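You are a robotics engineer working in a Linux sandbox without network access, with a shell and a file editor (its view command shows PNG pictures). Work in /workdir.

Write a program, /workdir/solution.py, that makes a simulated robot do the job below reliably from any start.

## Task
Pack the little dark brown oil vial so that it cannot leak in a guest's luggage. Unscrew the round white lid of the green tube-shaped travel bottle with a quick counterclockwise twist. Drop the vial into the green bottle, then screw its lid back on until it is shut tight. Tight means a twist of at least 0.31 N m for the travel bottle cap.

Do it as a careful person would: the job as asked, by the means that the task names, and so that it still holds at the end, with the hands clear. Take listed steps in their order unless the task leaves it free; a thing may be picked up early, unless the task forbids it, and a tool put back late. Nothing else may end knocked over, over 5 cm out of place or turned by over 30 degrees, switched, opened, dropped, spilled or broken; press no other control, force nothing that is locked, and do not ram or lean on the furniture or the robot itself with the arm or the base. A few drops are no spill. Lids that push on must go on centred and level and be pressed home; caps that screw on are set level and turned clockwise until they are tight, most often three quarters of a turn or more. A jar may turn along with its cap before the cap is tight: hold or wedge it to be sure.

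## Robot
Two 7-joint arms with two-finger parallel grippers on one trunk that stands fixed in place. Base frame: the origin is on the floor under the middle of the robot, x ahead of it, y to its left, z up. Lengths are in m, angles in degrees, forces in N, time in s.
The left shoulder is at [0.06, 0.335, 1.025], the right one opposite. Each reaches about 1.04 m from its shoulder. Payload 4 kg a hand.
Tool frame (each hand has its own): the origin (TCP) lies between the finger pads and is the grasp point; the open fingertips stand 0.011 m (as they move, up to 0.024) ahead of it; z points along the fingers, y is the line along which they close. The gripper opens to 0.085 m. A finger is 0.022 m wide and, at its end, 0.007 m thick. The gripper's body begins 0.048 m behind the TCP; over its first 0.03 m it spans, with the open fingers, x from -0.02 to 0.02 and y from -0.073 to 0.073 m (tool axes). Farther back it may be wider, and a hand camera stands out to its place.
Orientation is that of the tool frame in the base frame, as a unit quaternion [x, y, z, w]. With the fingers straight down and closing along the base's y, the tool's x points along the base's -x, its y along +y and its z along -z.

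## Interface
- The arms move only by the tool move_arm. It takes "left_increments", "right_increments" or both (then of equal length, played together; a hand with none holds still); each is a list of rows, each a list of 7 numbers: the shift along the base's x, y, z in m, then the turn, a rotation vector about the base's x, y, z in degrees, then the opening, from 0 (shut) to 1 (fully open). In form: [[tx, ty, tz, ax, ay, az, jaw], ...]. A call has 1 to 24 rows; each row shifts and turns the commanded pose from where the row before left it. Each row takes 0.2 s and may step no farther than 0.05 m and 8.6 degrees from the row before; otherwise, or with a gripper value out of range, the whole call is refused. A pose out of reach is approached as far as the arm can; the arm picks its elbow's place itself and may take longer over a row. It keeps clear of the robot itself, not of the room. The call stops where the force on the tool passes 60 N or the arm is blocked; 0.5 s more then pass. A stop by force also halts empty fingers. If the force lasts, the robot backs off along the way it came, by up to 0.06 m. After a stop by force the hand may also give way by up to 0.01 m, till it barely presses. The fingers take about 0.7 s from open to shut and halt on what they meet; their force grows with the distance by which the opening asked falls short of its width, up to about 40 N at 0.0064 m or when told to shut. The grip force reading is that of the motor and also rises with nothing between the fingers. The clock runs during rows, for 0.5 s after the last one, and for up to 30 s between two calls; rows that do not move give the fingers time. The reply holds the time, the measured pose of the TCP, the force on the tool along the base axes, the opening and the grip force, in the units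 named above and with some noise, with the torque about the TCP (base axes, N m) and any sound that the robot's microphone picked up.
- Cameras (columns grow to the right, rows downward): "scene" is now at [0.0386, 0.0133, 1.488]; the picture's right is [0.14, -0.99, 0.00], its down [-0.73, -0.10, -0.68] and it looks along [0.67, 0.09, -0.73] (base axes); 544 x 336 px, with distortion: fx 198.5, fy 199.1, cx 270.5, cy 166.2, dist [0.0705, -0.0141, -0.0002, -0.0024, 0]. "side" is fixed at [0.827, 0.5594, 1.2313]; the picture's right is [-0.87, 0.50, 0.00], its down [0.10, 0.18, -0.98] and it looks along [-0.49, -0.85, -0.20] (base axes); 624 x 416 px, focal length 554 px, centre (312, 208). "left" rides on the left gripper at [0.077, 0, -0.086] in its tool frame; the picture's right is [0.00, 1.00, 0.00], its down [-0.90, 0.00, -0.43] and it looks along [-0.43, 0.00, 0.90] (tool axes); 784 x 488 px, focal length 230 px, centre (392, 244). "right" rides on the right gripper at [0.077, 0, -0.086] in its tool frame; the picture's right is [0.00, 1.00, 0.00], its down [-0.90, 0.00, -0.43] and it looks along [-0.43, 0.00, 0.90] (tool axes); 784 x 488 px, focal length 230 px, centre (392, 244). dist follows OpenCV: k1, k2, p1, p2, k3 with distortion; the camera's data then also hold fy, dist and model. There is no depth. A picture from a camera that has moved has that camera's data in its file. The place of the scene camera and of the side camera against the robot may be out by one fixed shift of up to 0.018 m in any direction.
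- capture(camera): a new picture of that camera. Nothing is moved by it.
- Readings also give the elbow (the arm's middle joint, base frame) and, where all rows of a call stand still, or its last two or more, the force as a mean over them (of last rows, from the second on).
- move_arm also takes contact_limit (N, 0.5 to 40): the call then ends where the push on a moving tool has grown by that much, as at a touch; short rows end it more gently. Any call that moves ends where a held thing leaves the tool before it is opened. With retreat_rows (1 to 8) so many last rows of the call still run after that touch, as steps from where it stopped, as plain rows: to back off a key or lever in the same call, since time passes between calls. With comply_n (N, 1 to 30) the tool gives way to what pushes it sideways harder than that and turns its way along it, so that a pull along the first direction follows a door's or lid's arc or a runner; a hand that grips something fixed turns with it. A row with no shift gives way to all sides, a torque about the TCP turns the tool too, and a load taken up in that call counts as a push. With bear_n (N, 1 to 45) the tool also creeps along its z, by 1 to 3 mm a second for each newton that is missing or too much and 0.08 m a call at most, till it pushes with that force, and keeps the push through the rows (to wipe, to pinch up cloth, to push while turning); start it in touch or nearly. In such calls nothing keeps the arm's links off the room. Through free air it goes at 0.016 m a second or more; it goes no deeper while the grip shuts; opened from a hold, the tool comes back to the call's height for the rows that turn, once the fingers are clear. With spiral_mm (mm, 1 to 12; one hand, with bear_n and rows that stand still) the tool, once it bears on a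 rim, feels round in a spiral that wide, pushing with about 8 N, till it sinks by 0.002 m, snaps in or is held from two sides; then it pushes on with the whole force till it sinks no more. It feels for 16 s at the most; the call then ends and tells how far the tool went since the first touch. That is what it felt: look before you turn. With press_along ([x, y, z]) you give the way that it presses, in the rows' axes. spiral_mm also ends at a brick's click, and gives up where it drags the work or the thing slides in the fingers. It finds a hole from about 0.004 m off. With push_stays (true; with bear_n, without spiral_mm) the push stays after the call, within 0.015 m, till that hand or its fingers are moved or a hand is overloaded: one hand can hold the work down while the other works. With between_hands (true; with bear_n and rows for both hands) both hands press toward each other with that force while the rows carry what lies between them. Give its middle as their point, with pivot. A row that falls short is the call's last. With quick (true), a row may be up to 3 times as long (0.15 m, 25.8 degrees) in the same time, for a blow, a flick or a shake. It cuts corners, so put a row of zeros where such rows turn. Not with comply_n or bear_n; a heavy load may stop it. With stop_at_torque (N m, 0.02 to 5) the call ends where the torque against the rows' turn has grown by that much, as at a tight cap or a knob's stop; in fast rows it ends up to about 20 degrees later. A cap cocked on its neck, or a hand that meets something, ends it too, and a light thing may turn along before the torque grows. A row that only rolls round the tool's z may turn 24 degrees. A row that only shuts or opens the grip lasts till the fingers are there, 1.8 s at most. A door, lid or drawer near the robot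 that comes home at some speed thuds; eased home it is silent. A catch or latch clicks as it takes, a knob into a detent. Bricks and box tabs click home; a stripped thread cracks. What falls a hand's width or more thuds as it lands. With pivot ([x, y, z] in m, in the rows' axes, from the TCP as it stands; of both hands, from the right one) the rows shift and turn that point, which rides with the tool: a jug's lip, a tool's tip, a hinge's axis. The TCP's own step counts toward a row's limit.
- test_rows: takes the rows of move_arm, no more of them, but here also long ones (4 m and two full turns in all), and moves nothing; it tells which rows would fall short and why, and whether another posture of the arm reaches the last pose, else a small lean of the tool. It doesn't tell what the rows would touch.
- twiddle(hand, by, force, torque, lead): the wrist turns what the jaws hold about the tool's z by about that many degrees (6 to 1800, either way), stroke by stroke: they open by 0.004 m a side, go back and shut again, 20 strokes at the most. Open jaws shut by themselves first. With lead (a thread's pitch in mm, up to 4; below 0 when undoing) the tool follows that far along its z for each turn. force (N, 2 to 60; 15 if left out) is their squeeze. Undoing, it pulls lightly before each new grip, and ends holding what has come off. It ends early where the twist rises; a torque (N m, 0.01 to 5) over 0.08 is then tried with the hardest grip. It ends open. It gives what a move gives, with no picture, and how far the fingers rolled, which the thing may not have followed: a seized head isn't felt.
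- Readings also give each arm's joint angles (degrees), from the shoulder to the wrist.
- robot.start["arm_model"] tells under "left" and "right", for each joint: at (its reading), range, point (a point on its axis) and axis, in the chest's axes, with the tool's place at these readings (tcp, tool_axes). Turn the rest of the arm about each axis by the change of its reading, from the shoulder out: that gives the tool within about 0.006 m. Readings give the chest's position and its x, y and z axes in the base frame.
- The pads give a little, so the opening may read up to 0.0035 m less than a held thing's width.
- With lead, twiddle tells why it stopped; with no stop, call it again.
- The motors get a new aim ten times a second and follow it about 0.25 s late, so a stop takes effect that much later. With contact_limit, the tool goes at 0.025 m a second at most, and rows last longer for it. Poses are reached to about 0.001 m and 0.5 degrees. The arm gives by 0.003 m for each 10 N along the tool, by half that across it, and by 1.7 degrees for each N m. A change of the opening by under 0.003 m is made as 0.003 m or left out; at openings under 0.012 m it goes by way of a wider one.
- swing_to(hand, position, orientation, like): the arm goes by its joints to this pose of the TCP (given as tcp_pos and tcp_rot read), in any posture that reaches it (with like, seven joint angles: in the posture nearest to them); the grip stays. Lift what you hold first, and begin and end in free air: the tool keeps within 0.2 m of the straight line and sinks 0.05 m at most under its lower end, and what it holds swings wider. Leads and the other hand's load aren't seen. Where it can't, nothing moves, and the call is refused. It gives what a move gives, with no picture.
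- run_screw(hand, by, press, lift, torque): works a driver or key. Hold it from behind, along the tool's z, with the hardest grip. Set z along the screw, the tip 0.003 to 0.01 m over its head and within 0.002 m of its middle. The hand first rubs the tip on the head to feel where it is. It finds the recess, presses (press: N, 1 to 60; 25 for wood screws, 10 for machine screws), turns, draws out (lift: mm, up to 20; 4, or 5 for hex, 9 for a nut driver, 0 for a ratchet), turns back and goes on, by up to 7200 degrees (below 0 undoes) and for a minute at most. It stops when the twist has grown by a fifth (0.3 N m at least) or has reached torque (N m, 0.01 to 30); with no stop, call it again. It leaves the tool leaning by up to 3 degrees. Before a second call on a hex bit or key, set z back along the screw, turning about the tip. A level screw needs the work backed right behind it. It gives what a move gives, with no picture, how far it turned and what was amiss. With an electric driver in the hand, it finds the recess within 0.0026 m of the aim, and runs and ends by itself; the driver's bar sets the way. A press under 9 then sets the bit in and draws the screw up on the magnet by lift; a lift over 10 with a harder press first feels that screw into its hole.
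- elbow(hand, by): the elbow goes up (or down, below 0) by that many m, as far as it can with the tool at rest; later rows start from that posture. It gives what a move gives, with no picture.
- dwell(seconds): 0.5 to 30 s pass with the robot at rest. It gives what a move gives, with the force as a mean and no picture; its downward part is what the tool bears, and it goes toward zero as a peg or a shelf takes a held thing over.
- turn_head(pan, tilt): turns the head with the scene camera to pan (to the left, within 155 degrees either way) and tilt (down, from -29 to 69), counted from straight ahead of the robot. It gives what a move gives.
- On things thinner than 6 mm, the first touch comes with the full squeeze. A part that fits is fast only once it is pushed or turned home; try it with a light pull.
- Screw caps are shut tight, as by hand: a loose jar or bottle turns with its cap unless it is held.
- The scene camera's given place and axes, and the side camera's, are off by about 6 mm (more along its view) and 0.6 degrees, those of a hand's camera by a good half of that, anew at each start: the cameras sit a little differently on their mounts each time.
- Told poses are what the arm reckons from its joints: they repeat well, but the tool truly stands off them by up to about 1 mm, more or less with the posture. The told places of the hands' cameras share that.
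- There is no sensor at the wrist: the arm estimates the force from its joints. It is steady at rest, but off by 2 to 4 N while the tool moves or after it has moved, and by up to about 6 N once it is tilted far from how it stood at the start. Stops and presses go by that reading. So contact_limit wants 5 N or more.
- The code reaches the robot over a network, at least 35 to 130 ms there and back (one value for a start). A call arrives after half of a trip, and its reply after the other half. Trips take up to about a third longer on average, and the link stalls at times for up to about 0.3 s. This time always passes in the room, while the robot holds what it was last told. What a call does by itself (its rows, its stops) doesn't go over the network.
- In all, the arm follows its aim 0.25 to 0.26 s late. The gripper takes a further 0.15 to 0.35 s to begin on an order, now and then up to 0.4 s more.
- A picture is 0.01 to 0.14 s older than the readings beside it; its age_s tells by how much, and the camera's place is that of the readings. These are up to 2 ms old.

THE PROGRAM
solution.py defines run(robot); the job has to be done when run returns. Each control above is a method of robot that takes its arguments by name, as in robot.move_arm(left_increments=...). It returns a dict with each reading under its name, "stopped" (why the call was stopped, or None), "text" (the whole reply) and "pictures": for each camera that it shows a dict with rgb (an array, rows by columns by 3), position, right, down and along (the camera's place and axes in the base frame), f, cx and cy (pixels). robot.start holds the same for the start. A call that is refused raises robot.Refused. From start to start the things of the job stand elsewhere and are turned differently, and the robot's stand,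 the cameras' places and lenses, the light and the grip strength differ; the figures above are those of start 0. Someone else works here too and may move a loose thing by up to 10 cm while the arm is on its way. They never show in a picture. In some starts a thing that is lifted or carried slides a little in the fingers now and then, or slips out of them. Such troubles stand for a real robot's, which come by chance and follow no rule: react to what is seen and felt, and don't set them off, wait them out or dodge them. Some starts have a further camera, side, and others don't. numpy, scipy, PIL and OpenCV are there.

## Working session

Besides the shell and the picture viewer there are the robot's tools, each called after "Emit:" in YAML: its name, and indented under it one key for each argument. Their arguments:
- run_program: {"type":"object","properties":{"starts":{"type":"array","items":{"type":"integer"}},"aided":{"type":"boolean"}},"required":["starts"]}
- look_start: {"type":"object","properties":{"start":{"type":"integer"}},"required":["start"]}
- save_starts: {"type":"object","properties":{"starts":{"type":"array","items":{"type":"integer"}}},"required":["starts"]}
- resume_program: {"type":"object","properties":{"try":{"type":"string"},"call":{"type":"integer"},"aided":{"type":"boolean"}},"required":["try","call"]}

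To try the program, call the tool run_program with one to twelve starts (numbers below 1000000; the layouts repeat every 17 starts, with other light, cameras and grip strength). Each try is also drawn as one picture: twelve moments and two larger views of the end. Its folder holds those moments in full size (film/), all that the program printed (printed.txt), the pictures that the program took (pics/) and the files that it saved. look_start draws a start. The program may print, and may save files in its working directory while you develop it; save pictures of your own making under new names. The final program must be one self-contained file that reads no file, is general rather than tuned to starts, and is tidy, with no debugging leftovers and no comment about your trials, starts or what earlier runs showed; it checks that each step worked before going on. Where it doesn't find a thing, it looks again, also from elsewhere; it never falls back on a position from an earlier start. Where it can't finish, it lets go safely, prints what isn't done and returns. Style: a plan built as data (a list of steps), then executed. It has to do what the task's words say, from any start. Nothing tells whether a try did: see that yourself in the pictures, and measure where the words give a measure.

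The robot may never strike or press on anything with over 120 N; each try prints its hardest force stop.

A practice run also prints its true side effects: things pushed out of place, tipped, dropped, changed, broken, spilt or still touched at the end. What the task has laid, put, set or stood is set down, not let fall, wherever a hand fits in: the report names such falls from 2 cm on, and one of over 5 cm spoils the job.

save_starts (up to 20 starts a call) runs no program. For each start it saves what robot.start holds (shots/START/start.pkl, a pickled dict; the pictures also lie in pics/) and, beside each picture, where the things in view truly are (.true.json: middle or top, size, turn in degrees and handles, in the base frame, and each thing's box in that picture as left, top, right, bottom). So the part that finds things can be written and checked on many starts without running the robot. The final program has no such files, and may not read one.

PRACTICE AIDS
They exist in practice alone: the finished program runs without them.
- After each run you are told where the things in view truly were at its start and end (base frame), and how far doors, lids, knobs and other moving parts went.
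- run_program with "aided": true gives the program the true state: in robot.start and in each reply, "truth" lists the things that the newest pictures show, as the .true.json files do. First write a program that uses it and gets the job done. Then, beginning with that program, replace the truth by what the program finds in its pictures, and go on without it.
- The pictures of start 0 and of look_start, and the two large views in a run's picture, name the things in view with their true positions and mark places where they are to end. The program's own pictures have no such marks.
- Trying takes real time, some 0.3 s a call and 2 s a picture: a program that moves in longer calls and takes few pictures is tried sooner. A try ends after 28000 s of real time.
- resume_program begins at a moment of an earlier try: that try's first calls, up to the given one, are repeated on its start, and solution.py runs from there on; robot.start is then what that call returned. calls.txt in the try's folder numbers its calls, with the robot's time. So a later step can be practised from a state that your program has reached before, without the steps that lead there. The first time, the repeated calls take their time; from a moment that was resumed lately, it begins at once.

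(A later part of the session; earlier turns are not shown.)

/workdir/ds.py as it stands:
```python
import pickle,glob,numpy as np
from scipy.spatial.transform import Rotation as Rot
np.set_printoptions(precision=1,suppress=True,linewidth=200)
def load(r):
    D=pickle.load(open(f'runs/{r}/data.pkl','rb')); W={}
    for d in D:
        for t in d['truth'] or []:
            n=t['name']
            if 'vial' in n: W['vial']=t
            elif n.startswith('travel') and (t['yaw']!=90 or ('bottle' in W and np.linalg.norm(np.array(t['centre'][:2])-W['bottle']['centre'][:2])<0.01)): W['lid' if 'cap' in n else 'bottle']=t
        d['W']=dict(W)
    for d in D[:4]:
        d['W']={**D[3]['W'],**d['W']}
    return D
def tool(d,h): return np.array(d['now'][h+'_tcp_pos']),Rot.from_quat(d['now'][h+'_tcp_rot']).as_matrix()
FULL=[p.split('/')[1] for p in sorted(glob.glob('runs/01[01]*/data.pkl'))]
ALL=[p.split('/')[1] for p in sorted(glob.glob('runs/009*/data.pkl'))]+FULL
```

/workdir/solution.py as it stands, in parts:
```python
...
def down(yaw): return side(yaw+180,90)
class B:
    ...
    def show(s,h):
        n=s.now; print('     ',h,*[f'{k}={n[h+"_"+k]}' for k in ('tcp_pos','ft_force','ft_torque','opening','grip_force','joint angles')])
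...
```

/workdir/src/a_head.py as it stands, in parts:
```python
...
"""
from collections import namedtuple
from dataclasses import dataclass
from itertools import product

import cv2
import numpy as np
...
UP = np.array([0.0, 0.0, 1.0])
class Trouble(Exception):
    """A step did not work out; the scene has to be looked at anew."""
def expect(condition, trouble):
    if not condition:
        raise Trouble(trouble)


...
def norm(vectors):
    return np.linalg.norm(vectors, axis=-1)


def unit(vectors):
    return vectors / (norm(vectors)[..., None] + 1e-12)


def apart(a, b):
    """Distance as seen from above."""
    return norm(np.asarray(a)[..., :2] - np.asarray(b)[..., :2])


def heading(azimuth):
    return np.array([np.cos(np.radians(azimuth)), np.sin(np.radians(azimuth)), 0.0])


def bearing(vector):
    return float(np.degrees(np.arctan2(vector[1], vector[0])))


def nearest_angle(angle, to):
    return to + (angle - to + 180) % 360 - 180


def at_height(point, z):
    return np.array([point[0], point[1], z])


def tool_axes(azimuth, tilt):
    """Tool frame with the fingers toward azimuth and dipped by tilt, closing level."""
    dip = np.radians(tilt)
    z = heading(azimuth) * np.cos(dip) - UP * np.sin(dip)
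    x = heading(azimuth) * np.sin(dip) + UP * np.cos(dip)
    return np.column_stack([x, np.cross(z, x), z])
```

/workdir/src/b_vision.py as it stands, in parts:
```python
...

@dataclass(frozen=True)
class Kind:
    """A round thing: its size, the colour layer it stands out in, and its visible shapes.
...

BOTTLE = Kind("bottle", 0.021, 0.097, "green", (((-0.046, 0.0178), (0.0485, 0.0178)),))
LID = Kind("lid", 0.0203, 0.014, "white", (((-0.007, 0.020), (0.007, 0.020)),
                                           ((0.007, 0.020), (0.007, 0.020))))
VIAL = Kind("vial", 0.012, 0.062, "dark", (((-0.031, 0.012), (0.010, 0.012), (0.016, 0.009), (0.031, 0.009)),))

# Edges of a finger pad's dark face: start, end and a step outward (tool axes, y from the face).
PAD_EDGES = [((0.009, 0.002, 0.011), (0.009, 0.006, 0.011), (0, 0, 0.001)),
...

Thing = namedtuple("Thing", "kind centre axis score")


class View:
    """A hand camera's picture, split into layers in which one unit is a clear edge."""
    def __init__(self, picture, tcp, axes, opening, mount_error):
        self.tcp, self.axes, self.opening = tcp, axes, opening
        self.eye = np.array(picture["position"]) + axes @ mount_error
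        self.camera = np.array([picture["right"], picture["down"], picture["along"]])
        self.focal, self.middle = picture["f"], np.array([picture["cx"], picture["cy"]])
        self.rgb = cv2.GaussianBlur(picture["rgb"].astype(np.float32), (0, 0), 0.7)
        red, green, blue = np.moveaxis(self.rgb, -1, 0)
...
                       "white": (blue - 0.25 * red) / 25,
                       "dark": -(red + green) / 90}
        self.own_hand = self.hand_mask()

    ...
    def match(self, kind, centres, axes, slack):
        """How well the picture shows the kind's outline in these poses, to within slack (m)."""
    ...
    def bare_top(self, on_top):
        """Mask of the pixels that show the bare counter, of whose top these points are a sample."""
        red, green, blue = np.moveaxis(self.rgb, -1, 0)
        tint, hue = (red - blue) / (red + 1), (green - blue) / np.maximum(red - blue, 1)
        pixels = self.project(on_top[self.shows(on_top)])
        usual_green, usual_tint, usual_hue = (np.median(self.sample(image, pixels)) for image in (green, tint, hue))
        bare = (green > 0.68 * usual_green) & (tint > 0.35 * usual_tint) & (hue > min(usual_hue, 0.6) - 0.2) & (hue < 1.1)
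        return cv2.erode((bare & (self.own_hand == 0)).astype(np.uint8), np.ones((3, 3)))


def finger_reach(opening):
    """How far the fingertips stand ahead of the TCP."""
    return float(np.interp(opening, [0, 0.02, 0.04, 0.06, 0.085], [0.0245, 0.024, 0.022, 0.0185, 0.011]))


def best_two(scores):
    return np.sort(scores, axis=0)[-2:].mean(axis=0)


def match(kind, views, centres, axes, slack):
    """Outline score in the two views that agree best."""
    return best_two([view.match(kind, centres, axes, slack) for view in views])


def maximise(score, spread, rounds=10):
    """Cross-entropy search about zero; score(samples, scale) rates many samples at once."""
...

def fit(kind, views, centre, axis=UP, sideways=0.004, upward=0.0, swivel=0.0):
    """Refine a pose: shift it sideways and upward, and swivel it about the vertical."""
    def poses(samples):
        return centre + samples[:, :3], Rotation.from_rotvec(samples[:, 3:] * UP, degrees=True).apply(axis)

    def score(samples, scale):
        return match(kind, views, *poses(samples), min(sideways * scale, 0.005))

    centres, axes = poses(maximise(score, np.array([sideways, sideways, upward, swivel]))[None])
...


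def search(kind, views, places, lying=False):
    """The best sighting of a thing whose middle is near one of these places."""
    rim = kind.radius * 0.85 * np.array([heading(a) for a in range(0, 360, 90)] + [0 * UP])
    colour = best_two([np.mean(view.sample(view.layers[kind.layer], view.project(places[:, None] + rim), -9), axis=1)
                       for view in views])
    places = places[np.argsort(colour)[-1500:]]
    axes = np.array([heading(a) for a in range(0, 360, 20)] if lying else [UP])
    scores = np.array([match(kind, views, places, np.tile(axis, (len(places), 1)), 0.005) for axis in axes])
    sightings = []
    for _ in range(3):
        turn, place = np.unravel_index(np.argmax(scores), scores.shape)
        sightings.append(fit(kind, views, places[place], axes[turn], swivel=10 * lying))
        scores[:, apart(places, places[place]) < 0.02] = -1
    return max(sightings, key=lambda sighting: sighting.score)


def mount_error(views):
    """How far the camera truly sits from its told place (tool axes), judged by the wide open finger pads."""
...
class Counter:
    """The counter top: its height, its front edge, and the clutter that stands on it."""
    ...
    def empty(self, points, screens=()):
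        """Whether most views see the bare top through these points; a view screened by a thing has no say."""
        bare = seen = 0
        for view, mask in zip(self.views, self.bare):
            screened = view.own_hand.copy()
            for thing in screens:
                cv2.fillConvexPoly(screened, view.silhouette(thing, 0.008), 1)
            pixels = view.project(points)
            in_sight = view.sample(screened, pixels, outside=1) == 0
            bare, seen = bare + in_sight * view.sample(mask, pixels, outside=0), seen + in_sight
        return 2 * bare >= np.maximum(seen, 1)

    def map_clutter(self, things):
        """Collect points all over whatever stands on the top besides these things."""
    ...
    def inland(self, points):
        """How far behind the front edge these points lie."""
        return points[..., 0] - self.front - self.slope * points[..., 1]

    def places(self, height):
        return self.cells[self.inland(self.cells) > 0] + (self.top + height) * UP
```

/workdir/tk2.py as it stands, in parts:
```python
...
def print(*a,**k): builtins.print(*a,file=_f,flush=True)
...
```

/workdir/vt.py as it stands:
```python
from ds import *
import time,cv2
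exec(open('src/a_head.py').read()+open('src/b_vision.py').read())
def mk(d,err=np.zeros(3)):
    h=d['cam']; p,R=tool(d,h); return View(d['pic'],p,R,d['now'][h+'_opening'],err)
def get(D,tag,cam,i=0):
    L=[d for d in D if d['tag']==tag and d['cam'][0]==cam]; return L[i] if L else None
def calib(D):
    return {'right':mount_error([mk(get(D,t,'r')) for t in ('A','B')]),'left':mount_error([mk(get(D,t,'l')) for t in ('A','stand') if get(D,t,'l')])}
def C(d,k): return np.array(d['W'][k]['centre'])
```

View /workdir/v/m.png

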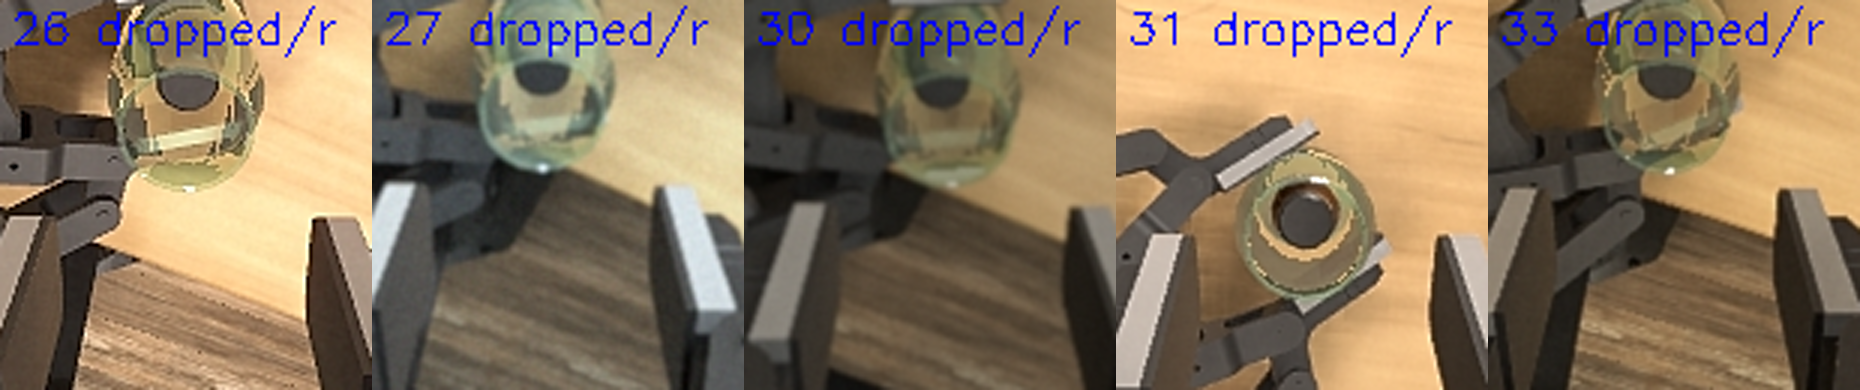

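```bash
cd /workdir && python - <<'E'
s=open('src/b_vision.py').read()
s=s.replace('''        self.layers = {"green": 12 * (green - np.maximum(0.7 * red + 0.3 * blue, blue)) / (green + 30),
''','''        tint = 24 * (green - np.maximum(0.7 * red + 0.3 * blue, blue)) / (green + 30)
        self.layers = {"tint": tint,
                       "green": 1.5 * np.maximum(tint - 1, 0),
''')
s=s.replace('''(((-0.046, 0.0178), (0.0485, 0.0178)),))
''','''(((-0.044, 0.017), (0.0485, 0.017)),))
MOUTH = Kind("mouth", 0.018, 0.0, "tint", (((0.0, 0.0175), (0.0, 0.0175)),))
''')
s=s.replace('''        tint, hue = (red - blue)''','''        warmth, hue = (red - blue)''').replace("usual_tint","usual_warmth").replace("(green, tint, hue)","(green, warmth, hue)").replace("(tint > 0.35","(warmth > 0.35")
s=s.replace("return 2 * bare >= np.maximum(seen, 1)","return 2 * bare >= seen")
a=s.index('def fit('); b=s.index('def search(')
s=s[:a]+'''def fit(kind, views, centre, axis=UP, shifts=LEVEL, turn=0 * UP):
    """Refine a pose by about the three shifts and the turn (a rotation vector) given."""
    def poses(samples):
        return centre + samples[:, :3] @ shifts, Rotation.from_rotvec(samples[:, 3:] * turn, degrees=True).apply(axis)

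    def score(samples, scale):
        return match(kind, views, *poses(samples), min(np.abs(shifts).max() * scale, 0.005))

    centres, axes = poses(maximise(score, np.ones(4))[None])
    return Thing(kind, centres[0], axes[0], float(match(kind, views, centres, axes, 0.002)[0]))


'''+s[b:]
s=s.replace("swivel=10 * lying","turn=10 * lying * UP")
s=s.replace('''Thing = namedtuple''','''LEVEL = np.diag([0.004, 0.004, 0.0])
FREE = np.diag([0.004, 0.004, 0.003])

Thing = namedtuple''')
open('src/b_vision.py','w').write(s)
E
cat > t9.py <<'E'
from vt import *
DS={r:load(r) for r in FULL}; CAL={r:{'right':mount_error([mk(get(D,t,'r')) for t in 'AB']),'left':mount_error([mk(get(D,'A','l'))])} for r,D in DS.items()}
def stat(n,res): print(n,np.mean(res,0),np.std(res,0),np.min(res,0),np.max(res,0))
for K,tags in ((VIAL,(('vialover','r'),('vialover','l'))),(VIAL,(('vialover','l'),)),(VIAL,(('viallift','r'),)),(LID,(('lidover','r'),('lidover','l'))),(LID,(('lidover','l'),)),(LID,(('lidover','r'),)),(LID,(('lidheld','r'),)),(LID,(('caplift','r'),('caplift','l')))):
  for turn in (6,0):
    res=[]
    for r,D in DS.items():
        L=[get(D,*t) for t in tags]
        if r in('011_start28','011_start25'): continue
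        V=[mk(d,CAL[r][d['cam']]) for d in L]; p,R=tool(L[0],'right'); c=C(L[0],K.name); c=c-R[:,1]*((c-p)@R[:,1])
        f=fit(K,V,c+R@[0.002,0,-0.002],UP,R.T*np.array([[0.003],[0],[0.003]]),R[:,1]*turn); res.append([*((f.centre-c)*1000)@np.c_[np.cross(R[:,1],-UP),UP],np.degrees(np.cross(UP,f.axis)@R[:,1]),f.score*10])
    stat(f'{K.name} {tags} {turn}',res)
for tag in ('open','vialover','dropped','seated','end'):
    res=[]
    for r,D in DS.items():
        d=get(D,tag,'l')
        if d is None or r=='011_start28': continue
        f=fit(VIAL,[mk(d,CAL[r]['left'])],C(d,'bottle')*[1,1,0]+[0,0,0.895],shifts=LEVEL*0.6); res.append([apart(f.centre,C(d,'bottle'))*1000,f.score*10])
    stat('inside '+tag,res)
for tag in ('overvial','nearvial'):
    res=[]
    for r,D in DS.items():
        d=get(D,tag,'r')
        if d is None or r=='011_start28': continue
        v=mk(d,CAL[r]['right']); f=fit(VIAL,[v],C(d,'vial')+[0.003,0.003,0]); res.append([*((f.centre-C(d,'vial'))@v.axes*1000)[:2],f.score*10])
    stat(tag,res)
E
python t9.py
```

```text
vial (('vialover', 'r'), ('vialover', 'l')) 6 [-1.2  1.3 -7.3  2.5] [1.4 2.1 5.6 0.4] [ -3.6  -2.6 -18.1   1.8] [1.5 4.1 0.4 3.1]
vial (('vialover', 'r'), ('vialover', 'l')) 0 [ 0.  -0.3  0.   2. ] [2.3 2.7 0.  0.4] [-4.8 -3.8  0.   1.3] [3.  3.2 0.  2.6]
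vial (('vialover', 'l'),) 6 [-1.3  2.3  2.1  1.6] [1.6 1.3 3.2 0.4] [-4.3  0.4 -4.7  1. ] [1.9 4.3 7.3 2.3]
vial (('vialover', 'l'),) 0 [-0.9  2.6  0.   1.3] [1.4 0.9 0.  0.4] [-4.7  1.4  0.   0.5] [0.5 4.2 0.  1.9]
vial (('viallift', 'r'),) 6 [ 0.6  0.5 -3.   4.6] [2.1 1.8 2.2 0.8] [-2.9 -2.  -5.8  3.5] [4.4 2.8 2.3 5.6]
vial (('viallift', 'r'),) 0 [-0.4 -2.5  0.   4.6] [3.6 4.4 0.  0.6] [-3.9 -7.   0.   3.9] [7.5 6.7 0.  5.7]
lid (('lidover', 'r'), ('lidover', 'l')) 6 [1.1 0.9 1.1 5. ] [0.7 0.6 1.2 0.5] [ 0.2 -0.7 -1.1  4.2] [2.4 1.5 3.6 5.7]
lid (('lidover', 'r'), ('lidover', 'l')) 0 [1.1 1.  0.  4.9] [0.7 0.6 0.  0.5] [ 0.2 -0.4  0.   4.2] [2.3 1.6 0.  5.7]
lid (('lidover', 'l'),) 6 [ 0.4  1.  -0.   3.7] [0.8 0.5 1.9 1. ] [-1.1  0.1 -4.5  2.4] [1.4 1.5 3.4 5. ]
lid (('lidover', 'l'),) 0 [0.3 0.9 0.  3.6] [0.8 0.5 0.  1.2] [-1.1  0.1  0.   1.6] [1.4 1.9 0.  5. ]
lid (('lidover', 'r'),) 6 [-2.  -3.5 -2.5  6.8] [0.8 0.8 1.7 0.2] [-2.9 -4.7 -5.1  6.5] [-0.5 -2.1  0.5  7.2]
lid (('lidover', 'r'),) 0 [-1.  -2.3  0.   6.6] [1.2 1.7 0.  0.4] [-2.9 -4.9  0.   6.1] [0.5 0.3 0.  7.1]
lid (('lidheld', 'r'),) 6 [-2.6 -3.8 -3.9  7. ] [0.7 0.7 0.9 0.2] [-3.7 -4.8 -5.7  6.6] [-1.5 -2.6 -3.   7.5]
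lid (('lidheld', 'r'),) 0 [-1.1 -1.8  0.   6.8] [0.9 1.3 0.  0.3] [-2.4 -4.   0.   6.2] [ 0.3 -0.2  0.   7.4]
lid (('caplift', 'r'), ('caplift', 'l')) 6 [0.9 0.7 0.7 4.8] [0.5 0.7 0.5 0.6] [-0.  -0.3 -0.   3.7] [1.7 1.9 1.6 5.5]
lid (('caplift', 'r'), ('caplift', 'l')) 0 [0.8 0.8 0.  4.8] [0.5 0.7 0.  0.6] [-0.1 -0.3  0.   3.9] [1.6 1.9 0.  5.6]
inside open [3.9 0.5] [1.7 0.3] [0.3 0.1] [6.2 1.2]
inside vialover [3.3 0.6] [1.2 0.3] [0.7 0.1] [5.2 1.2]
inside dropped [2.4 4.6] [0.7 0.4] [0.9 3.9] [3.5 5.1]
inside seated [2.4 4.4] [0.8 0.5] [0.8 3.5] [3.8 5.1]
inside end [3.2 4.5] [1.4 0.3] [0.8 3.7] [5.4 5. ]
overvial [ 0.8 -0.7  4.8] [1.  1.2 0.9] [-0.3 -2.1  3.2] [3.3 1.1 6.1]
nearvial [ 0.5 -0.5  5.1] [0.8 0.7 0.9] [-1.4 -2.   3.5] [1.8 0.5 6.6]
```

```bash
cd /workdir && python - <<'E'
s=open('src/a_head.py').read()
s=s.replace("from dataclasses import dataclass\n","from dataclasses import dataclass, field, replace\n").replace("from collections import namedtuple\n","")
s=s.replace("from itertools import product\n","from itertools import product\nfrom typing import Callable\n")
a=s.index('def tool_axes')
s=s[:a]+'''def between(start, end, count):
    """Evenly spaced points from start to end, or to each of many ends."""
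    return np.linspace(np.broadcast_to(start, np.shape(end)), end, count)


@dataclass(frozen=True)
class Pose:
    """A hand with its fingers toward azimuth, dipped by tilt and closing level.

    point is where the spot hold of the tool frame lies; it may also be many points at once.
    """
    point: np.ndarray
    azimuth: float
    tilt: float
    hold: np.ndarray = field(default_factory=lambda: np.zeros(3))

    @property
    def axes(self):
        level, dip = heading(self.azimuth), np.radians(self.tilt)
        x, z = level * np.sin(dip) + UP * np.cos(dip), level * np.cos(dip) - UP * np.sin(dip)
        return np.column_stack([x, np.cross(z, x), z])

    @property
    def tcp(self):
        return self.point - self.axes @ self.hold

    def at(self, point):
        return replace(self, point=point)

    def raised(self, by):
        return self.at(self.point + by * UP)

    def backed(self, by):
        return self.at(self.point - by * self.axes[:, 2])


def finger_reach(opening):
    """How far the fingertips stand ahead of the TCP."""
    return float(np.interp(opening, [0, 0.02, 0.04, 0.06, 0.085], [0.0245, 0.024, 0.022, 0.0185, 0.011]))


# ---------------------------------------------------------------- things

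@dataclass(frozen=True)
class Kind:
    """A sort of round thing: its size, and how it shows in pictures.

    A shape is a profile of (height over the middle, radius) pairs, turned about the axis.
    """
    name: str
    radius: float
    height: float
    layer: str
    shapes: tuple
    least_score: float


BOTTLE = Kind("bottle", 0.021, 0.097, "green", (((-0.044, 0.017), (0.0485, 0.017)),), 0.2)
VIAL = Kind("vial", 0.012, 0.062, "dark", (((-0.031, 0.012), (0.01, 0.012), (0.016, 0.009), (0.031, 0.009)),), 0.27)
LID = Kind("lid", 0.0203, 0.014, "white", (((-0.007, 0.02), (0.007, 0.02)), ((0.007, 0.02), (0.007, 0.02))), 0.4)
MOUTH = Kind("bottle's mouth", 0.018, 0.0, "tint", (((0.0, 0.0175), (0.0, 0.0175)),), 0.2)
HOLLOW = Kind("lid's hollow", 0.017, 0.014, "dark", (((0.007, 0.0168), (0.007, 0.0168)),), 0.15)

LID_OVER_MIDDLE = 0.0445  # from the bottle's middle to that of its shut lid
VIAL_UNDER_MIDDLE = 0.0135  # from the bottle's middle to that of the vial inside


@dataclass(frozen=True)
class Thing:
    kind: Kind
    centre: np.ndarray
    axis: np.ndarray
    score: float = 1.0

    @property
    def seen(self):
        return self.score >= self.kind.least_score

    @property
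    def lying(self):
        return abs(self.axis[2]) < 0.5

    @property
    def half_height(self):
        return self.kind.radius if self.lying else self.kind.height / 2

    def surface(self):
        across = unit(np.cross(self.axis, [0.3, 0.5, 0.8]))
        spokes = Rotation.from_rotvec(np.outer(range(0, 360, 30), self.axis), degrees=True).apply(across)
        spine = self.centre + np.outer(np.linspace(-0.5, 0.5, 9), self.axis) * self.kind.height
        return np.vstack([spine, *(spine + spoke * self.kind.radius for spoke in spokes)])


'''
open('src/a_head.py','w').write(s)
s=open('src/b_vision.py').read()
a=s.index('@dataclass'); b=s.index('# Edges of a finger')
s=s[:a]+s[b:]
s=s.replace('''Thing = namedtuple("Thing", "kind centre axis score")
''','').replace("0.003])\n\n\n\n","0.003])\n\n\n")
a=s.index('def finger_reach'); b=s.index('def best_two')
s=s[:a]+s[b:]
s=s.replace('''        self.tcp, self.axes, self.opening = tcp, axes, opening
''','''        self.picture, self.tcp, self.axes, self.opening = picture, tcp, axes, opening
''')
open('src/b_vision.py','w').write(s)
E
cat > src/c_hand.py <<'E'
# ---------------------------------------------------------------- hands

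SHOULDERS = {"left": np.array([0.06, 0.335, 1.025]), "right": np.array([0.06, -0.335, 1.025])}
WIDE_OPEN = 0.085
WRIST_BEHIND_TCP = 0.31
ROLL_RANGE = 150  # how far a hand that points down rolls either way from facing away from its shoulder
TOUCH = 7


def hand_spheres(pose, opening, load=None):
    """Centres and radii of spheres that cover a hand and what it carries."""
    half, tip = opening / 2, finger_reach(opening)
    finger = [(x, half + 0.0035, tip - back, 0.0055) for x in (-0.006, 0.006) for back in (0.005, 0.02)]
    finger += [(0, half + 0.01, tip - 0.04, 0.014), (0, 0.6 * half + 0.029, -0.06, 0.02), (0.075, 0.012, -0.1, 0.025)]
    spheres = np.array([(x, side * y, z, radius) for x, y, z, radius in finger for side in (-1, 1)]
                       + [(0, 0, -0.07, 0.022)] + [(0, 0, z, 0.046) for z in (-0.115, -0.17, -0.24, -0.31)])
    offsets, radii = (spheres[:, :3] - pose.hold) @ pose.axes.T, spheres[:, 3]
    if load:
        offsets = np.vstack([offsets, np.outer(np.linspace(-0.4, 0.4, 5), load.axis) * load.kind.height])
        radii = np.r_[radii, [load.kind.radius] * 5]
    return pose.point[..., None, :] + offsets, radii


def room(obstacles, spheres):
    """The least gap between the spheres and a tree of points, counted up to 0.03."""
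    centres, radii = spheres
    return np.minimum((obstacles.query(centres, distance_upper_bound=0.08)[0] - radii).min(axis=-1), 0.03)


def gap_from_above(spheres, point):
    centres, radii = spheres
    return (apart(centres, point) - radii).min(axis=-1)


class Hand:
    def __init__(self, robot, name, readings):
        self.robot, self.name, self.readings = robot, name, readings
        self.shoulder = SHOULDERS[name]
        self.mount_error = np.zeros(3)
        self.azimuth = None  # counts whole turns too; known after the first swing
        self.jaw = 1.0
        self.hold = np.zeros(3)
        self.load = None
        self.width = 0.0

    @property
    def tcp(self):
        return np.array(self.readings[self.name + "_tcp_pos"])

    @property
    def axes(self):
        return Rotation.from_quat(self.readings[self.name + "_tcp_rot"]).as_matrix()

    @property
    def opening(self):
        return self.readings[self.name + "_opening"]

    @property
    def twist(self):
        return self.readings[self.name + "_ft_torque"][2]

    @property
    def pose(self):
        tilt = np.degrees(np.arctan2(-self.axes[2, 2], self.axes[2, 0]))
        return Pose(self.tcp + self.axes @ self.hold, self.azimuth, tilt, self.hold)

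    def facing(self, point):
        return bearing(point - self.shoulder)

    def strain(self, pose):
        """How far the wrist is outside the span from the shoulder in which the arm works well."""
        span = norm(pose.backed(WRIST_BEHIND_TCP).tcp - self.shoulder)
        return np.maximum(span - 0.685, 0) + 3 * np.maximum(span - 0.72, 0) + 2 * np.maximum(0.29 - span, 0)

    def look(self):
        picture = self.robot.capture(camera=self.name)["pictures"][self.name]
        return View(picture, self.tcp, self.axes, self.opening, self.mount_error)

    def swing(self, pose, like):
        self.readings.update(self.robot.swing_to(hand=self.name, position=pose.tcp.tolist(), like=like,
                                                 orientation=Rotation.from_matrix(pose.axes).as_quat().tolist()))
        expect(norm(self.tcp - pose.tcp) < 0.02, f"the {self.name} arm did not get to its starting pose")
        self.azimuth = pose.azimuth

    def play(self, steps, **options):
        """Run rows of shift and turn; tells why they were stopped, if they were."""
        for first in range(0, len(steps), 24):
            rows = [[*map(float, step), self.jaw] for step in steps[first:first + 24]]
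            reply = self.robot.move_arm(**{self.name + "_increments": rows}, **options)
            self.readings.update(reply)
            halfway = self.azimuth + sum(row[5] for row in rows) / 2
            self.azimuth = nearest_angle(bearing(self.axes[:, 1]) + 90, halfway)
            if self.load and self.opening < self.width - 0.006:
                kind, self.load = self.load.kind, None
                raise Trouble(f"the {kind.name} slipped out of the {self.name} hand")
            if reply["stopped"]:
                return reply["stopped"]
        return None

    def head_for(self, goal, step, **options):
        self.hold = goal.hold
        start = self.pose
        turn = np.hypot(goal.azimuth - start.azimuth, goal.tilt - start.tilt)
        count = int(max(norm(goal.point - start.point) / step, (turn + 1) / 8)) + 1
        way = [Pose(start.point + share * (goal.point - start.point),
                    start.azimuth + share * (goal.azimuth - start.azimuth),
                    start.tilt + share * (goal.tilt - start.tilt), goal.hold) for share in np.linspace(0, 1, count + 1)]
        turns = [Rotation.from_matrix(b.axes @ a.axes.T).as_rotvec(degrees=True) for a, b in zip(way, way[1:])]
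        unroll = Rotation.from_matrix(start.axes @ self.axes.T).as_rotvec(degrees=True)
        turns[0] = turns[0] + unroll * min(1.0, 0.5 / (norm(unroll) + 1e-9))
        return self.play(np.hstack([np.diff([pose.tcp for pose in way], axis=0), turns]), **options)

    def move(self, goal, step=0.025, opening=None):
        if opening:
            self.jaw = min(opening / WIDE_OPEN, 1.0)
        stopped = self.head_for(goal, step)
        if not stopped and norm(self.pose.point - goal.point) > 0.004:
            stopped = self.head_for(goal, min(step, 0.01))
        expect(not stopped and norm(self.pose.point - goal.point) < 0.01, f"the {self.name} hand did not get through")

    def feel(self, goal, step=0.003, force=TOUCH):
        """Move gently; tells whether something was met on the way."""
        return bool(self.head_for(goal, step, contact_limit=force))

    def roll(self, by, rows, rise=0.0, **options):
        return self.play([(0, 0, rise / rows, 0, 0, by / rows)] * rows, **options)

    def rest(self, rows, **options):
        return self.play([(0,) * 6] * rows, **options)

    def grip(self, thing, width):
        self.jaw = 0.0
        self.rest(1)
        expect(abs(self.opening - width) < 0.007, f"the {self.name} hand did not get hold of the {thing.kind.name}")
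        self.load, self.width = thing, self.opening

    def release(self, opening):
        self.load, self.jaw = None, min(opening / WIDE_OPEN, 1.0)
        self.rest(1)

    def set_down(self, pose):
        """Lower the load till it stands, even if it has slid in the fingers."""
        if self.pose.point[2] > pose.point[2] + 0.02:
            self.move(pose.raised(0.014), step=0.015)
        if self.feel(pose.raised(-0.006)) and self.pose.point[2] > pose.point[2] + 0.006:
            self.feel(pose.raised(-0.006))
        expect(self.pose.point[2] < pose.point[2] + 0.015, f"the {self.load.kind.name} does not come down on the counter")


E
cat > src/d_job.py <<'E'
# ---------------------------------------------------------------- the job

USUAL_COUNTER_HEIGHT = 0.86
TRAVEL_HEIGHT = 0.15  # over the counter: there the fingers clear all that stands within reach
SIDING = np.array([0.6, -0.3])  # before the right shoulder, out of the left hand's way

LEFT_PARKED = Pose(np.array([0.42, 0.36, 1.06]), -50, 25)
LEFT_POSTURE = [-45, 15, 10, 126, 115, -80, -38]
RIGHT_POSTURE = [0, 10, 0, 80, 0, 75, 160]
LOOKOUTS = [Pose(np.array(place), azimuth, tilt) for place, azimuth, tilt in (
    ((0.5, -0.33, 1.15), 160, 105), ((0.5, -0.08, 1.13), 180, 105), ((0.5, 0.08, 1.13), 185, 90),
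    ((0.55, -0.15, 1.15), 0, 60), ((0.55, -0.45, 1.1), 20, 60))]

BOTTLE_TILT = 12
BOTTLE_HOLD = np.array([0.0074, 0.0, 0.0035])
BOTTLE_OPENING = 0.062
BOTTLE_LIFT = 0.014
LID_OPENING = 0.053
TIP_FROM, TIP_TO = 115, 25  # tilts of the right hand for a quarter turn of what it holds

PITCH = 0.004
TIGHTENING_TORQUE = 0.6
PROOF_TORQUE = 0.42  # the 0.31 N m asked for, and a margin for the arm's estimate


def grip_width(thing):
    """The vial is taken by its cap where it stands, all else across its full width."""
    return 0.018 if thing.kind is VIAL and not thing.lying else 2 * thing.kind.radius


def open_for(thing):
    return 2 * thing.kind.radius + 0.018


def grasp_from_above(thing, azimuth, tilt):
    """Grasp with the fingertips' lowest corner at a set height, whatever their tilt."""
    corner = -0.009 if thing.lying else {VIAL: 0.017, LID: -0.004, BOTTLE: 0.02}[thing.kind]
    dip, bite = np.radians(tilt), 0.004
    over_middle = corner + bite * np.sin(dip) + 0.011 * abs(np.cos(dip))
    pose = Pose(thing.centre, azimuth, tilt)
    return replace(pose, hold=np.array([0, 0, finger_reach(grip_width(thing)) - bite]) - over_middle * pose.axes[2])


class Job:
    def __init__(self, robot):
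        readings = dict(robot.start)
        self.left, self.right = Hand(robot, "left", readings), Hand(robot, "right", readings)
        self.calibrated = False
        self.counter = None
        self.bottle = None
        self.home = None  # where the bottle was first taken from
        self.loose = {}  # lid and vial, while they are on the counter by themselves
        self.lid_on = self.vial_in = self.seated = self.tight = self.finished = False
        self.top_measured = False
        self.screwed = 0.0

    # ------------------------------------------------------------ looking

    def park(self):
        if self.left.azimuth is None or self.right.azimuth is None:
            self.left.swing(LEFT_PARKED, LEFT_POSTURE)
            self.right.swing(LOOKOUTS[0], RIGHT_POSTURE)
        self.park_right()
        self.park_left()

    def calibrate(self):
        self.park()
        views = [self.right.look()]
        self.right.move(LOOKOUTS[1])
        self.right.mount_error = mount_error(views + [self.right.look()])
        self.left.mount_error = mount_error([self.left.look()])
        self.calibrated = True

    def survey(self):
        self.park()
        views, missing = [self.left.look()], None
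        for lookout in LOOKOUTS:
            self.right.move(lookout)
            views.append(self.right.look())
            if len(views) >= 3:
                missing = self.locate(views)
                if not missing:
                    return
        raise Trouble(f"the {missing.name} is nowhere to be seen")

    def locate(self, views):
        """Take in where bottle, lid and vial are; gives the first that is not found."""
        counter = self.counter or Counter(views, USUAL_COUNTER_HEIGHT)
        bottle = counter.find(BOTTLE, views)
        if not bottle.seen:
            return BOTTLE
        if bottle.lying:
            bottle = max((bottle, replace(bottle, axis=-bottle.axis)), key=lambda end_up: lid_of(end_up, views).score)
        lid = lid_of(bottle, views)
        self.lid_on, self.vial_in = lid.seen, vial_in(bottle, views).seen
        self.bottle, self.loose = bottle, {}
        if self.lid_on and not bottle.lying:
            self.note_bottle(lid, counter)
        for kind, with_bottle in ((LID, self.lid_on), (VIAL, self.vial_in)):
            if not with_bottle:
                self.loose[kind] = counter.find(kind, views)
                if not self.loose[kind].seen:
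                    return kind
        if not (self.lid_on and self.vial_in):
            self.seated = self.tight = False
        if not self.counter:
            counter.map_clutter([self.bottle, *self.loose.values()])
            self.counter = counter
        return None

    def note_bottle(self, top_part, counter=None):
        self.bottle = replace(self.bottle, centre=at_height(top_part.centre, (counter or self.counter).top + BOTTLE.height / 2))

    def sight_bottle(self, view):
        """Look closely at the bottle before the left hand, and go by its lid or mouth."""
        body = search(BOTTLE, [view], self.counter.places(BOTTLE.height / 2, near=self.bottle.centre))
        top_part = lid_of(body, [view]) if self.lid_on else fit(MOUTH, [view], body.centre + UP * BOTTLE.height / 2)
        expect(body.seen and top_part.seen and apart(top_part.centre, self.bottle.centre) < 0.015,
               "the bottle is no longer where it was")
        self.note_bottle(top_part)

    def sight(self, thing):
        """Look closely at a thing on the counter under the right hand."""
        views = [self.right.look()]
        if thing.lying:
            found = fit(thing.kind, views, thing.centre, thing.axis, 1.5 * LEVEL, 8 * UP)
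        else:
            found = search(thing.kind, views, self.counter.places(thing.half_height, near=thing.centre))
            found = replace(found, axis=thing.axis)
        expect(found.seen and apart(found.centre, thing.centre) < 0.015, f"the {thing.kind.name} is no longer where it was")
        return found

    def sight_lid(self):
        """Look at the lid on the bottle with both cameras; its height comes from both, its place from above."""
        views = [self.right.look(), self.left.look()]
        lid = fit(LID, views[:1], lid_of(self.bottle, views).centre, shifts=0.4 * LEVEL)
        expect(lid.seen and apart(lid.centre, self.bottle.centre) < 0.01, "the lid is not on the bottle")
        return lid

    # ------------------------------------------------------------ planning

    def obstacles(self, without):
        things = [thing for thing in (self.bottle, *self.loose.values()) if thing.kind is not without]
        points = [self.counter.clutter, *(thing.surface() for thing in things)]
        if self.left.load and without is not BOTTLE:
            centres, radii = hand_spheres(self.left.pose, self.left.opening)
            points += [centres + radii[:, None] * unit(np.array(way)) for way in product((-1, 0, 1), repeat=3)]
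        return cKDTree(np.vstack(points))

    def bottle_grasp(self, azimuth):
        return Pose(self.bottle.centre, azimuth, BOTTLE_TILT, BOTTLE_HOLD)

    def plan_hold(self):
        """The left hand's pose with the bottle where the right hand can work on it, or back home."""
        start, obstacles = self.bottle.centre, self.obstacles(without=BOTTLE)
        sites = np.vstack([start, self.counter.work_places(BOTTLE.height / 2)])
        merit = (1.5 * np.minimum(self.counter.inland(sites), 0.1) - 0.3 * apart(sites, start)
                 - 0.02 * (apart(sites, start) > 0)
                 - 6 * self.right.strain(Pose(sites + UP * (TRAVEL_HEIGHT - BOTTLE.height / 2), 0, 90)))
        if self.tight:
            sites, merit = self.home[None], np.zeros(1)
        options = []
        for azimuth in range(-85, -9, 5):
            grasp = self.bottle_grasp(azimuth)
            way_in = grasp.at(between(grasp.backed(0.11).point, start, 7))
            carry = grasp.at(between(start, sites, 7)[1:]).raised(BOTTLE_LIFT)
            there = hand_spheres(grasp.at(sites), BOTTLE_OPENING, self.bottle)
            score = (merit - 0.0004 * abs(azimuth + 50)
                     + 12 * min(room(obstacles, hand_spheres(way_in, BOTTLE_OPENING)).min(), 0.015)
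                     + 8 * np.minimum(room(obstacles, hand_spheres(carry, BOTTLE_OPENING, self.bottle)).min(axis=0), 0.015)
                     + sum(2 * np.minimum(gap_from_above(there, thing.centre), 0.075) for thing in self.loose.values())
                     - 6 * (self.left.strain(way_in).max() + self.left.strain(grasp.at(sites))))
            options.append((score.max(), grasp.at(sites[np.argmax(score)])))
        return max(options, key=lambda option: option[0])[1]

    def plan_grasp(self, thing, roll=0):
        """The right hand's best grasp of a thing on the counter, rolled about as wished."""
        obstacles, facing = self.obstacles(without=thing.kind), self.right.facing(thing.centre)
        if thing.lying:
            rolls = [nearest_angle(bearing(thing.axis) + half_turn - facing, 0) for half_turn in (0, 180)]
            choices = [(turn, tilt) for turn in rolls for tilt in (90, 65, 115) if abs(turn) <= ROLL_RANGE]
        else:
            choices = [(turn, tilt) for turn in range(-ROLL_RANGE, ROLL_RANGE + 1, 15) for tilt in (90, 65, 45)
                       if tilt == 90 or abs(turn) <= 60]

        def leeway(grasp):
            way_in = grasp.at(between(grasp.backed(0.05).raised(0.03).point, grasp.point, 5))
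            return room(obstacles, hand_spheres(way_in, open_for(thing))).min()

        def merit(grasp):
            return (10 * min(leeway(grasp), 0.015) - 6 * self.right.strain(self.aloft(grasp))
                    - 0.002 * abs(grasp.tilt - 90) - 0.0001 * abs(grasp.azimuth - facing - roll))

        grasp = max((grasp_from_above(thing, facing + turn, tilt) for turn, tilt in choices), key=merit)
        expect(not self.left.load or leeway(grasp) > 0, f"there is no room to take the {thing.kind.name}")
        return grasp

    def plan_place(self, thing, near, stances):
        """A free place near a point where the right hand has room in these poses (their points aside)."""
        places = self.counter.work_places(thing.half_height)
        obstacles = self.obstacles(without=thing.kind)
        others = cKDTree(obstacles.data[:, :2]).query(places[:, :2])[0]
        score = (2 * np.minimum(others, 0.075) + 1.5 * np.minimum(self.counter.inland(places), 0.1)
                 - 0.6 * apart(places, near)
                 + np.min([10 * np.minimum(room(obstacles, hand_spheres(pose.at(places), open_for(thing), thing)), 0.02)
                           - 6 * self.right.strain(self.aloft(pose.at(places))) for pose in stances], axis=0))
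        return places[np.argmax(score)]

    def fallen(self):
        return [thing for thing in (self.bottle, *self.loose.values()) if thing.axis[2] < 0.5]

    def crowded(self):
        """Whether something lies too close to the standing bottle for the right hand to take it."""
        return not self.bottle.lying and any(apart(thing.surface(), self.bottle.centre).min() < 0.036
                                             for thing in self.loose.values())

    def in_the_way(self):
        """Loose things that the carried bottle would hit, or that the left hand would then shut in."""
        site = self.plan_hold()
        way = site.at(between(site.at(self.bottle.centre).backed(0.11).point, self.bottle.centre, 7))
        carry = site.at(between(self.bottle.centre, site.point, 12)).raised(BOTTLE_LIFT)
        there = hand_spheres(site, BOTTLE_OPENING, self.bottle)
        return [thing for thing in self.loose.values()
                if gap_from_above(there, thing.centre) < 0.05
                or room(cKDTree(thing.surface()), hand_spheres(way, BOTTLE_OPENING)).min() < 0.006
                or room(cKDTree(thing.surface()), hand_spheres(carry, BOTTLE_OPENING, self.bottle)).min() < 0.006]

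    # ------------------------------------------------------------ the left hand

    def take_bottle(self, azimuth):
        standoff = self.bottle_grasp(azimuth).backed(0.11)
        self.left.move(standoff.raised(0.1), opening=BOTTLE_OPENING)
        self.left.move(standoff)
        self.sight_bottle(self.left.look())
        self.left.move(self.bottle_grasp(azimuth).backed(0.05))
        self.close_on_bottle(azimuth)
        if self.home is None:
            self.home = self.bottle.centre

    def close_on_bottle(self, azimuth):
        self.sight_bottle(self.left.look())
        self.left.move(self.bottle_grasp(azimuth), step=0.015)
        self.left.grip(self.bottle, 2 * BOTTLE.radius)
        self.sight_bottle(self.left.look())

    def carry_bottle(self, site):
        """Set the bottle down at the site, with the open fingers round it."""
        self.left.move(self.left.pose.raised(BOTTLE_LIFT), step=0.004)
        self.left.move(site.raised(BOTTLE_LIFT), step=0.012)
        self.bottle = replace(self.bottle, centre=site.point)
        self.left.set_down(site)
        self.left.release(BOTTLE_OPENING)

    def park_left(self):
        if self.left.load:
            standing = self.left.pose.at(at_height(self.left.pose.point, self.bottle.centre[2]))
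            if self.left.pose.point[2] > standing.point[2] + 0.004:
                self.left.feel(standing)
        if self.left.tcp[2] < LEFT_PARKED.point[2] - 0.08:
            self.left.release(BOTTLE_OPENING)
            self.left.move(self.left.pose.backed(0.08), step=0.015)
            self.left.move(self.left.pose.raised(0.1))
        if norm(self.left.tcp - LEFT_PARKED.point) > 0.01 or self.left.jaw < 1:
            self.left.move(LEFT_PARKED, opening=WIDE_OPEN)

    # ------------------------------------------------------------ the right hand

    def aloft(self, pose):
        """The pose, raised to the travelling height if it is lower."""
        return pose.raised(np.maximum(self.counter.top + TRAVEL_HEIGHT - pose.tcp[..., 2:], 0))

    def travel(self, pose, opening):
        """Bring the empty right hand to a pose, over the top of everything."""
        if apart(self.right.tcp, pose.tcp) > 0.01 or abs(self.right.azimuth - pose.azimuth) > 10:
            self.right.move(self.aloft(self.right.pose))
            self.right.move(self.aloft(pose), opening=opening)
        self.right.move(pose, opening=opening)

    def fetch(self, thing, grasp):
        """Look, close in, look again, and take hold of a thing on the counter."""
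        self.travel(grasp.backed(0.05).raised(0.03), open_for(thing))
        for back in (0.025, 0.0):
            found = self.sight(thing)
            turn = nearest_angle(bearing(found.axis) - bearing(thing.axis), 0) if thing.lying else 0
            thing, grasp = found, replace(grasp, point=found.centre, azimuth=grasp.azimuth + turn)
            self.right.move(grasp.backed(back), step=0.008)
        self.right.grip(thing, grip_width(thing))
        self.loose.pop(thing.kind, None)

    def carry(self, goal):
        """Bring the right hand's load over a goal, no higher than it takes to clear what is on the way."""
        start, obstacles = self.right.pose, self.obstacles(without=self.right.load.kind)
        lowest = max(self.counter.top + self.right.load.half_height + 0.02, goal.point[2])
        for height in np.arange(lowest, lowest + 0.12, 0.02):
            way = between(at_height(start.point, height), at_height(goal.point, height), 12)[2:]
            if min(room(obstacles, hand_spheres(pose.at(way), self.right.opening, self.right.load)).min()
                   for pose in (start, goal)) > 0.005:
                break
        height = max(height, start.point[2])
        self.right.move(start.at(at_height(start.point, height)), step=0.012)
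        self.right.move(goal.at(at_height(goal.point, height)), step=0.015)

    def put_down(self, pose, axis):
        """Set the right hand's load down under it, where it then has this axis, and leave it."""
        thing = self.right.load = replace(self.right.load, axis=axis)
        pose = pose.at(at_height(pose.point, self.counter.top + thing.half_height))
        self.right.set_down(pose)
        thing = replace(thing, centre=at_height(self.right.pose.point, pose.point[2]))
        self.right.release(open_for(thing))
        self.right.move(self.right.pose.raised(0.002).backed(0.04), step=0.01)
        if thing.kind is BOTTLE:
            self.bottle = thing
        else:
            self.loose[thing.kind] = thing
        return thing

    def put_aside(self, near):
        thing, start = self.right.load, self.right.pose
        roll = np.clip(start.azimuth - self.right.facing(start.point), -ROLL_RANGE, ROLL_RANGE)
        place = self.plan_place(thing, near, [replace(start, azimuth=self.right.facing(np.r_[near[:2], 0]) + roll)])
        goal = replace(start, point=place, azimuth=self.right.facing(place) + roll)
        self.carry(goal)
        return self.put_down(goal, Rotation.from_rotvec(UP * (goal.azimuth - start.azimuth), degrees=True).apply(thing.axis))

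    def stand_up(self, thing):
        """Lay a fallen thing where there is room, then tip it by quarter turns till its top is up."""
        azimuth = self.right.facing(np.r_[SIDING, 0]) + 75
        stances = [replace(grasp_from_above(thing, azimuth, TIP_FROM), tilt=tilt) for tilt in (TIP_FROM, 70, TIP_TO)]
        place = self.plan_place(thing, SIDING, stances)
        grasp = self.plan_grasp(thing)
        turn = azimuth - bearing(thing.axis) if thing.lying else 0
        if apart(place, thing.centre) > 0.02 or abs(nearest_angle(turn, 0)) > 15:
            self.fetch(thing, grasp)
            thing, start = self.right.load, self.right.pose
            turn = azimuth - bearing(thing.axis) if thing.lying else 0
            goal = replace(start, point=place, azimuth=nearest_angle(start.azimuth + turn, self.right.facing(place)))
            self.carry(goal)
            thing = self.put_down(goal, heading(azimuth) if thing.lying else thing.axis)
        while thing.axis[2] < 0.5:
            self.fetch(thing, grasp_from_above(thing, nearest_angle(bearing(thing.axis), azimuth) if thing.lying else azimuth, TIP_FROM))
            swept = np.hypot(thing.kind.radius, thing.kind.height / 2)
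            lifted = self.right.pose.at(at_height(self.right.pose.point, self.counter.top + swept + 0.008))
            self.right.move(lifted, step=0.006)
            self.right.move(replace(lifted, tilt=TIP_TO))
            thing = self.put_down(self.right.pose, UP if thing.lying else heading(self.right.azimuth))

    def take_lid_on_bottle(self, roll):
        """Grip the lid on the bottle from straight above, with the hand rolled by so much."""
        lid = Thing(LID, self.bottle.centre + UP * LID_OVER_MIDDLE, UP)
        grasp = grasp_from_above(lid, self.right.facing(lid.centre) + roll, 90)
        self.travel(grasp.raised(0.032), LID_OPENING + 0.01)
        lid = self.sight_lid()
        self.note_bottle(lid)
        if not self.top_measured:
            self.adopt_height(lid)
        self.right.move(grasp.at(lid.centre).raised(0.015), step=0.008, opening=LID_OPENING)
        self.right.move(grasp.at(lid.centre), step=0.005)
        self.right.grip(lid, 2 * LID.radius)

    def adopt_height(self, shut_lid):
        """Take the counter's height from the closely seen lid, and correct all that stands on it."""
        rise = shut_lid.centre[2] - LID_OVER_MIDDLE - self.bottle.centre[2]
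        self.counter.top += rise
        self.bottle = replace(self.bottle, centre=self.bottle.centre + rise * UP)
        self.loose = {kind: replace(thing, centre=thing.centre + rise * UP) for kind, thing in self.loose.items()}
        self.top_measured = True

    def bring_over_mouth(self, azimuth):
        """Carry the right hand's load low to the bottle's side, then up and over its mouth."""
        start, load = self.right.pose, self.right.load
        over = replace(start, azimuth=azimuth, point=self.bottle.centre + UP * (BOTTLE.height / 2 + 0.015 + load.half_height))
        if apart(start.point, over.point) > 0.12:
            beside = over.point + 0.09 * unit(at_height(start.point - over.point, 0))
            self.carry(start.at(at_height(beside, start.point[2])))
        self.right.move(self.right.pose.at(at_height(self.right.pose.point, over.point[2])), step=0.015)
        self.right.move(over, step=0.015)
        return over

    def park_right(self):
        if self.right.load and not (self.lid_on and self.right.load.kind is LID):
            if apart(self.right.pose.point, self.bottle.centre) < 0.03:
                self.right.move(self.right.pose.raised(0.03), step=0.008)
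            self.put_aside(self.right.pose.point)
        if self.right.tcp[2] < LOOKOUTS[0].point[2] - 0.1:
            self.right.release(max(self.right.opening + 0.013, 0.04))
            self.right.move(self.right.pose.at(at_height(self.right.pose.point, self.right.pose.point[2] + 0.03)), step=0.01)
            self.right.move(self.aloft(self.right.pose))
            self.right.move(replace(LOOKOUTS[0], azimuth=self.right.azimuth, tilt=90))
        if norm(self.right.tcp - LOOKOUTS[0].point) > 0.01 or abs(self.right.azimuth - LOOKOUTS[0].azimuth) > 5:
            self.right.move(LOOKOUTS[0], opening=WIDE_OPEN)

    # ------------------------------------------------------------ steps

    def make_room(self):
        site = self.plan_hold()
        self.take_bottle(site.azimuth)
        self.carry_bottle(site)
        self.sight_bottle(self.left.look())
        self.park_left()

    def stand_up_fallen(self):
        for thing in self.fallen():
            self.stand_up(thing)
        self.survey()
        expect(not self.fallen(), "something is still lying over")

    def clear_the_way(self):
        for thing in self.in_the_way():
            self.fetch(thing, self.plan_grasp(thing))
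            self.put_aside(SIDING)
        self.park_right()

    def hold_bottle(self):
        site = self.plan_hold()
        stays = apart(site.point, self.bottle.centre) < 0.005
        self.take_bottle(site.azimuth)
        if not stays:
            self.carry_bottle(site)
            self.close_on_bottle(site.azimuth)
        if not self.lid_on:
            mouth = self.bottle.centre + UP * BOTTLE.height / 2
            self.travel(Pose(mouth + 0.06 * UP, self.right.facing(mouth), 90), BOTTLE_OPENING)
            self.note_bottle(fit(MOUTH, [self.left.look(), self.right.look()], mouth, shifts=0.6 * LEVEL))

    def unscrew(self):
        for _ in range(3):
            self.take_lid_on_bottle(-ROLL_RANGE)
            self.right.roll(2 * ROLL_RANGE, 15, rise=PITCH * 2 * ROLL_RANGE / 360, quick=True)
            if not self.right.feel(self.right.pose.raised(0.022), force=10):
                self.lid_on = False
                return
            self.right.release(LID_OPENING)
        raise Trouble("the lid does not come off")

    def lay_lid_aside(self):
        self.put_aside(self.bottle.centre + 0.1 * heading(self.left.azimuth - 20))

    def drop_vial(self):
        vial = self.loose[VIAL]
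        self.fetch(vial, self.plan_grasp(vial))
        over = self.bring_over_mouth(self.right.facing(self.bottle.centre))
        inside = over.raised(-0.015 - 0.046)
        if self.right.feel(inside, step=0.005) and self.right.pose.point[2] > inside.point[2] + 0.02:
            self.right.rest(3, bear_n=4, spiral_mm=6, press_along=[0, 0, -1])
            self.right.feel(inside.at(at_height(self.right.pose.point, inside.point[2])), step=0.005)
        expect(self.right.pose.point[2] < inside.point[2] + 0.02, "the vial does not go into the mouth")
        self.right.release(open_for(vial))
        self.right.move(self.right.pose.raised(0.04))
        self.vial_in = vial_in(self.bottle, [self.left.look()]).seen
        expect(self.vial_in, "the vial is not seen inside the bottle")

    def seat_lid(self):
        lid = self.loose[LID]
        grasp = self.plan_grasp(lid, ROLL_RANGE)
        self.fetch(lid, grasp)
        over = self.bring_over_mouth(self.right.facing(self.bottle.centre) + (ROLL_RANGE if grasp.tilt == 90 else 0))
        self.right.feel(over.raised(-0.013))
        self.right.rest(3, bear_n=8, spiral_mm=4, press_along=[0, 0, -1])
        self.right.release(LID_OPENING)
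        self.right.move(self.right.pose.raised(0.028), step=0.008)
        self.lid_on, self.screwed = True, 0.0
        self.seated = self.lid_rise() < 0.0065
        expect(self.seated, "the lid does not sit on the thread")

    def lid_rise(self):
        """How much higher the lid is than when shut."""
        return self.sight_lid().centre[2] - self.bottle.centre[2] - LID_OVER_MIDDLE

    def tighten(self):
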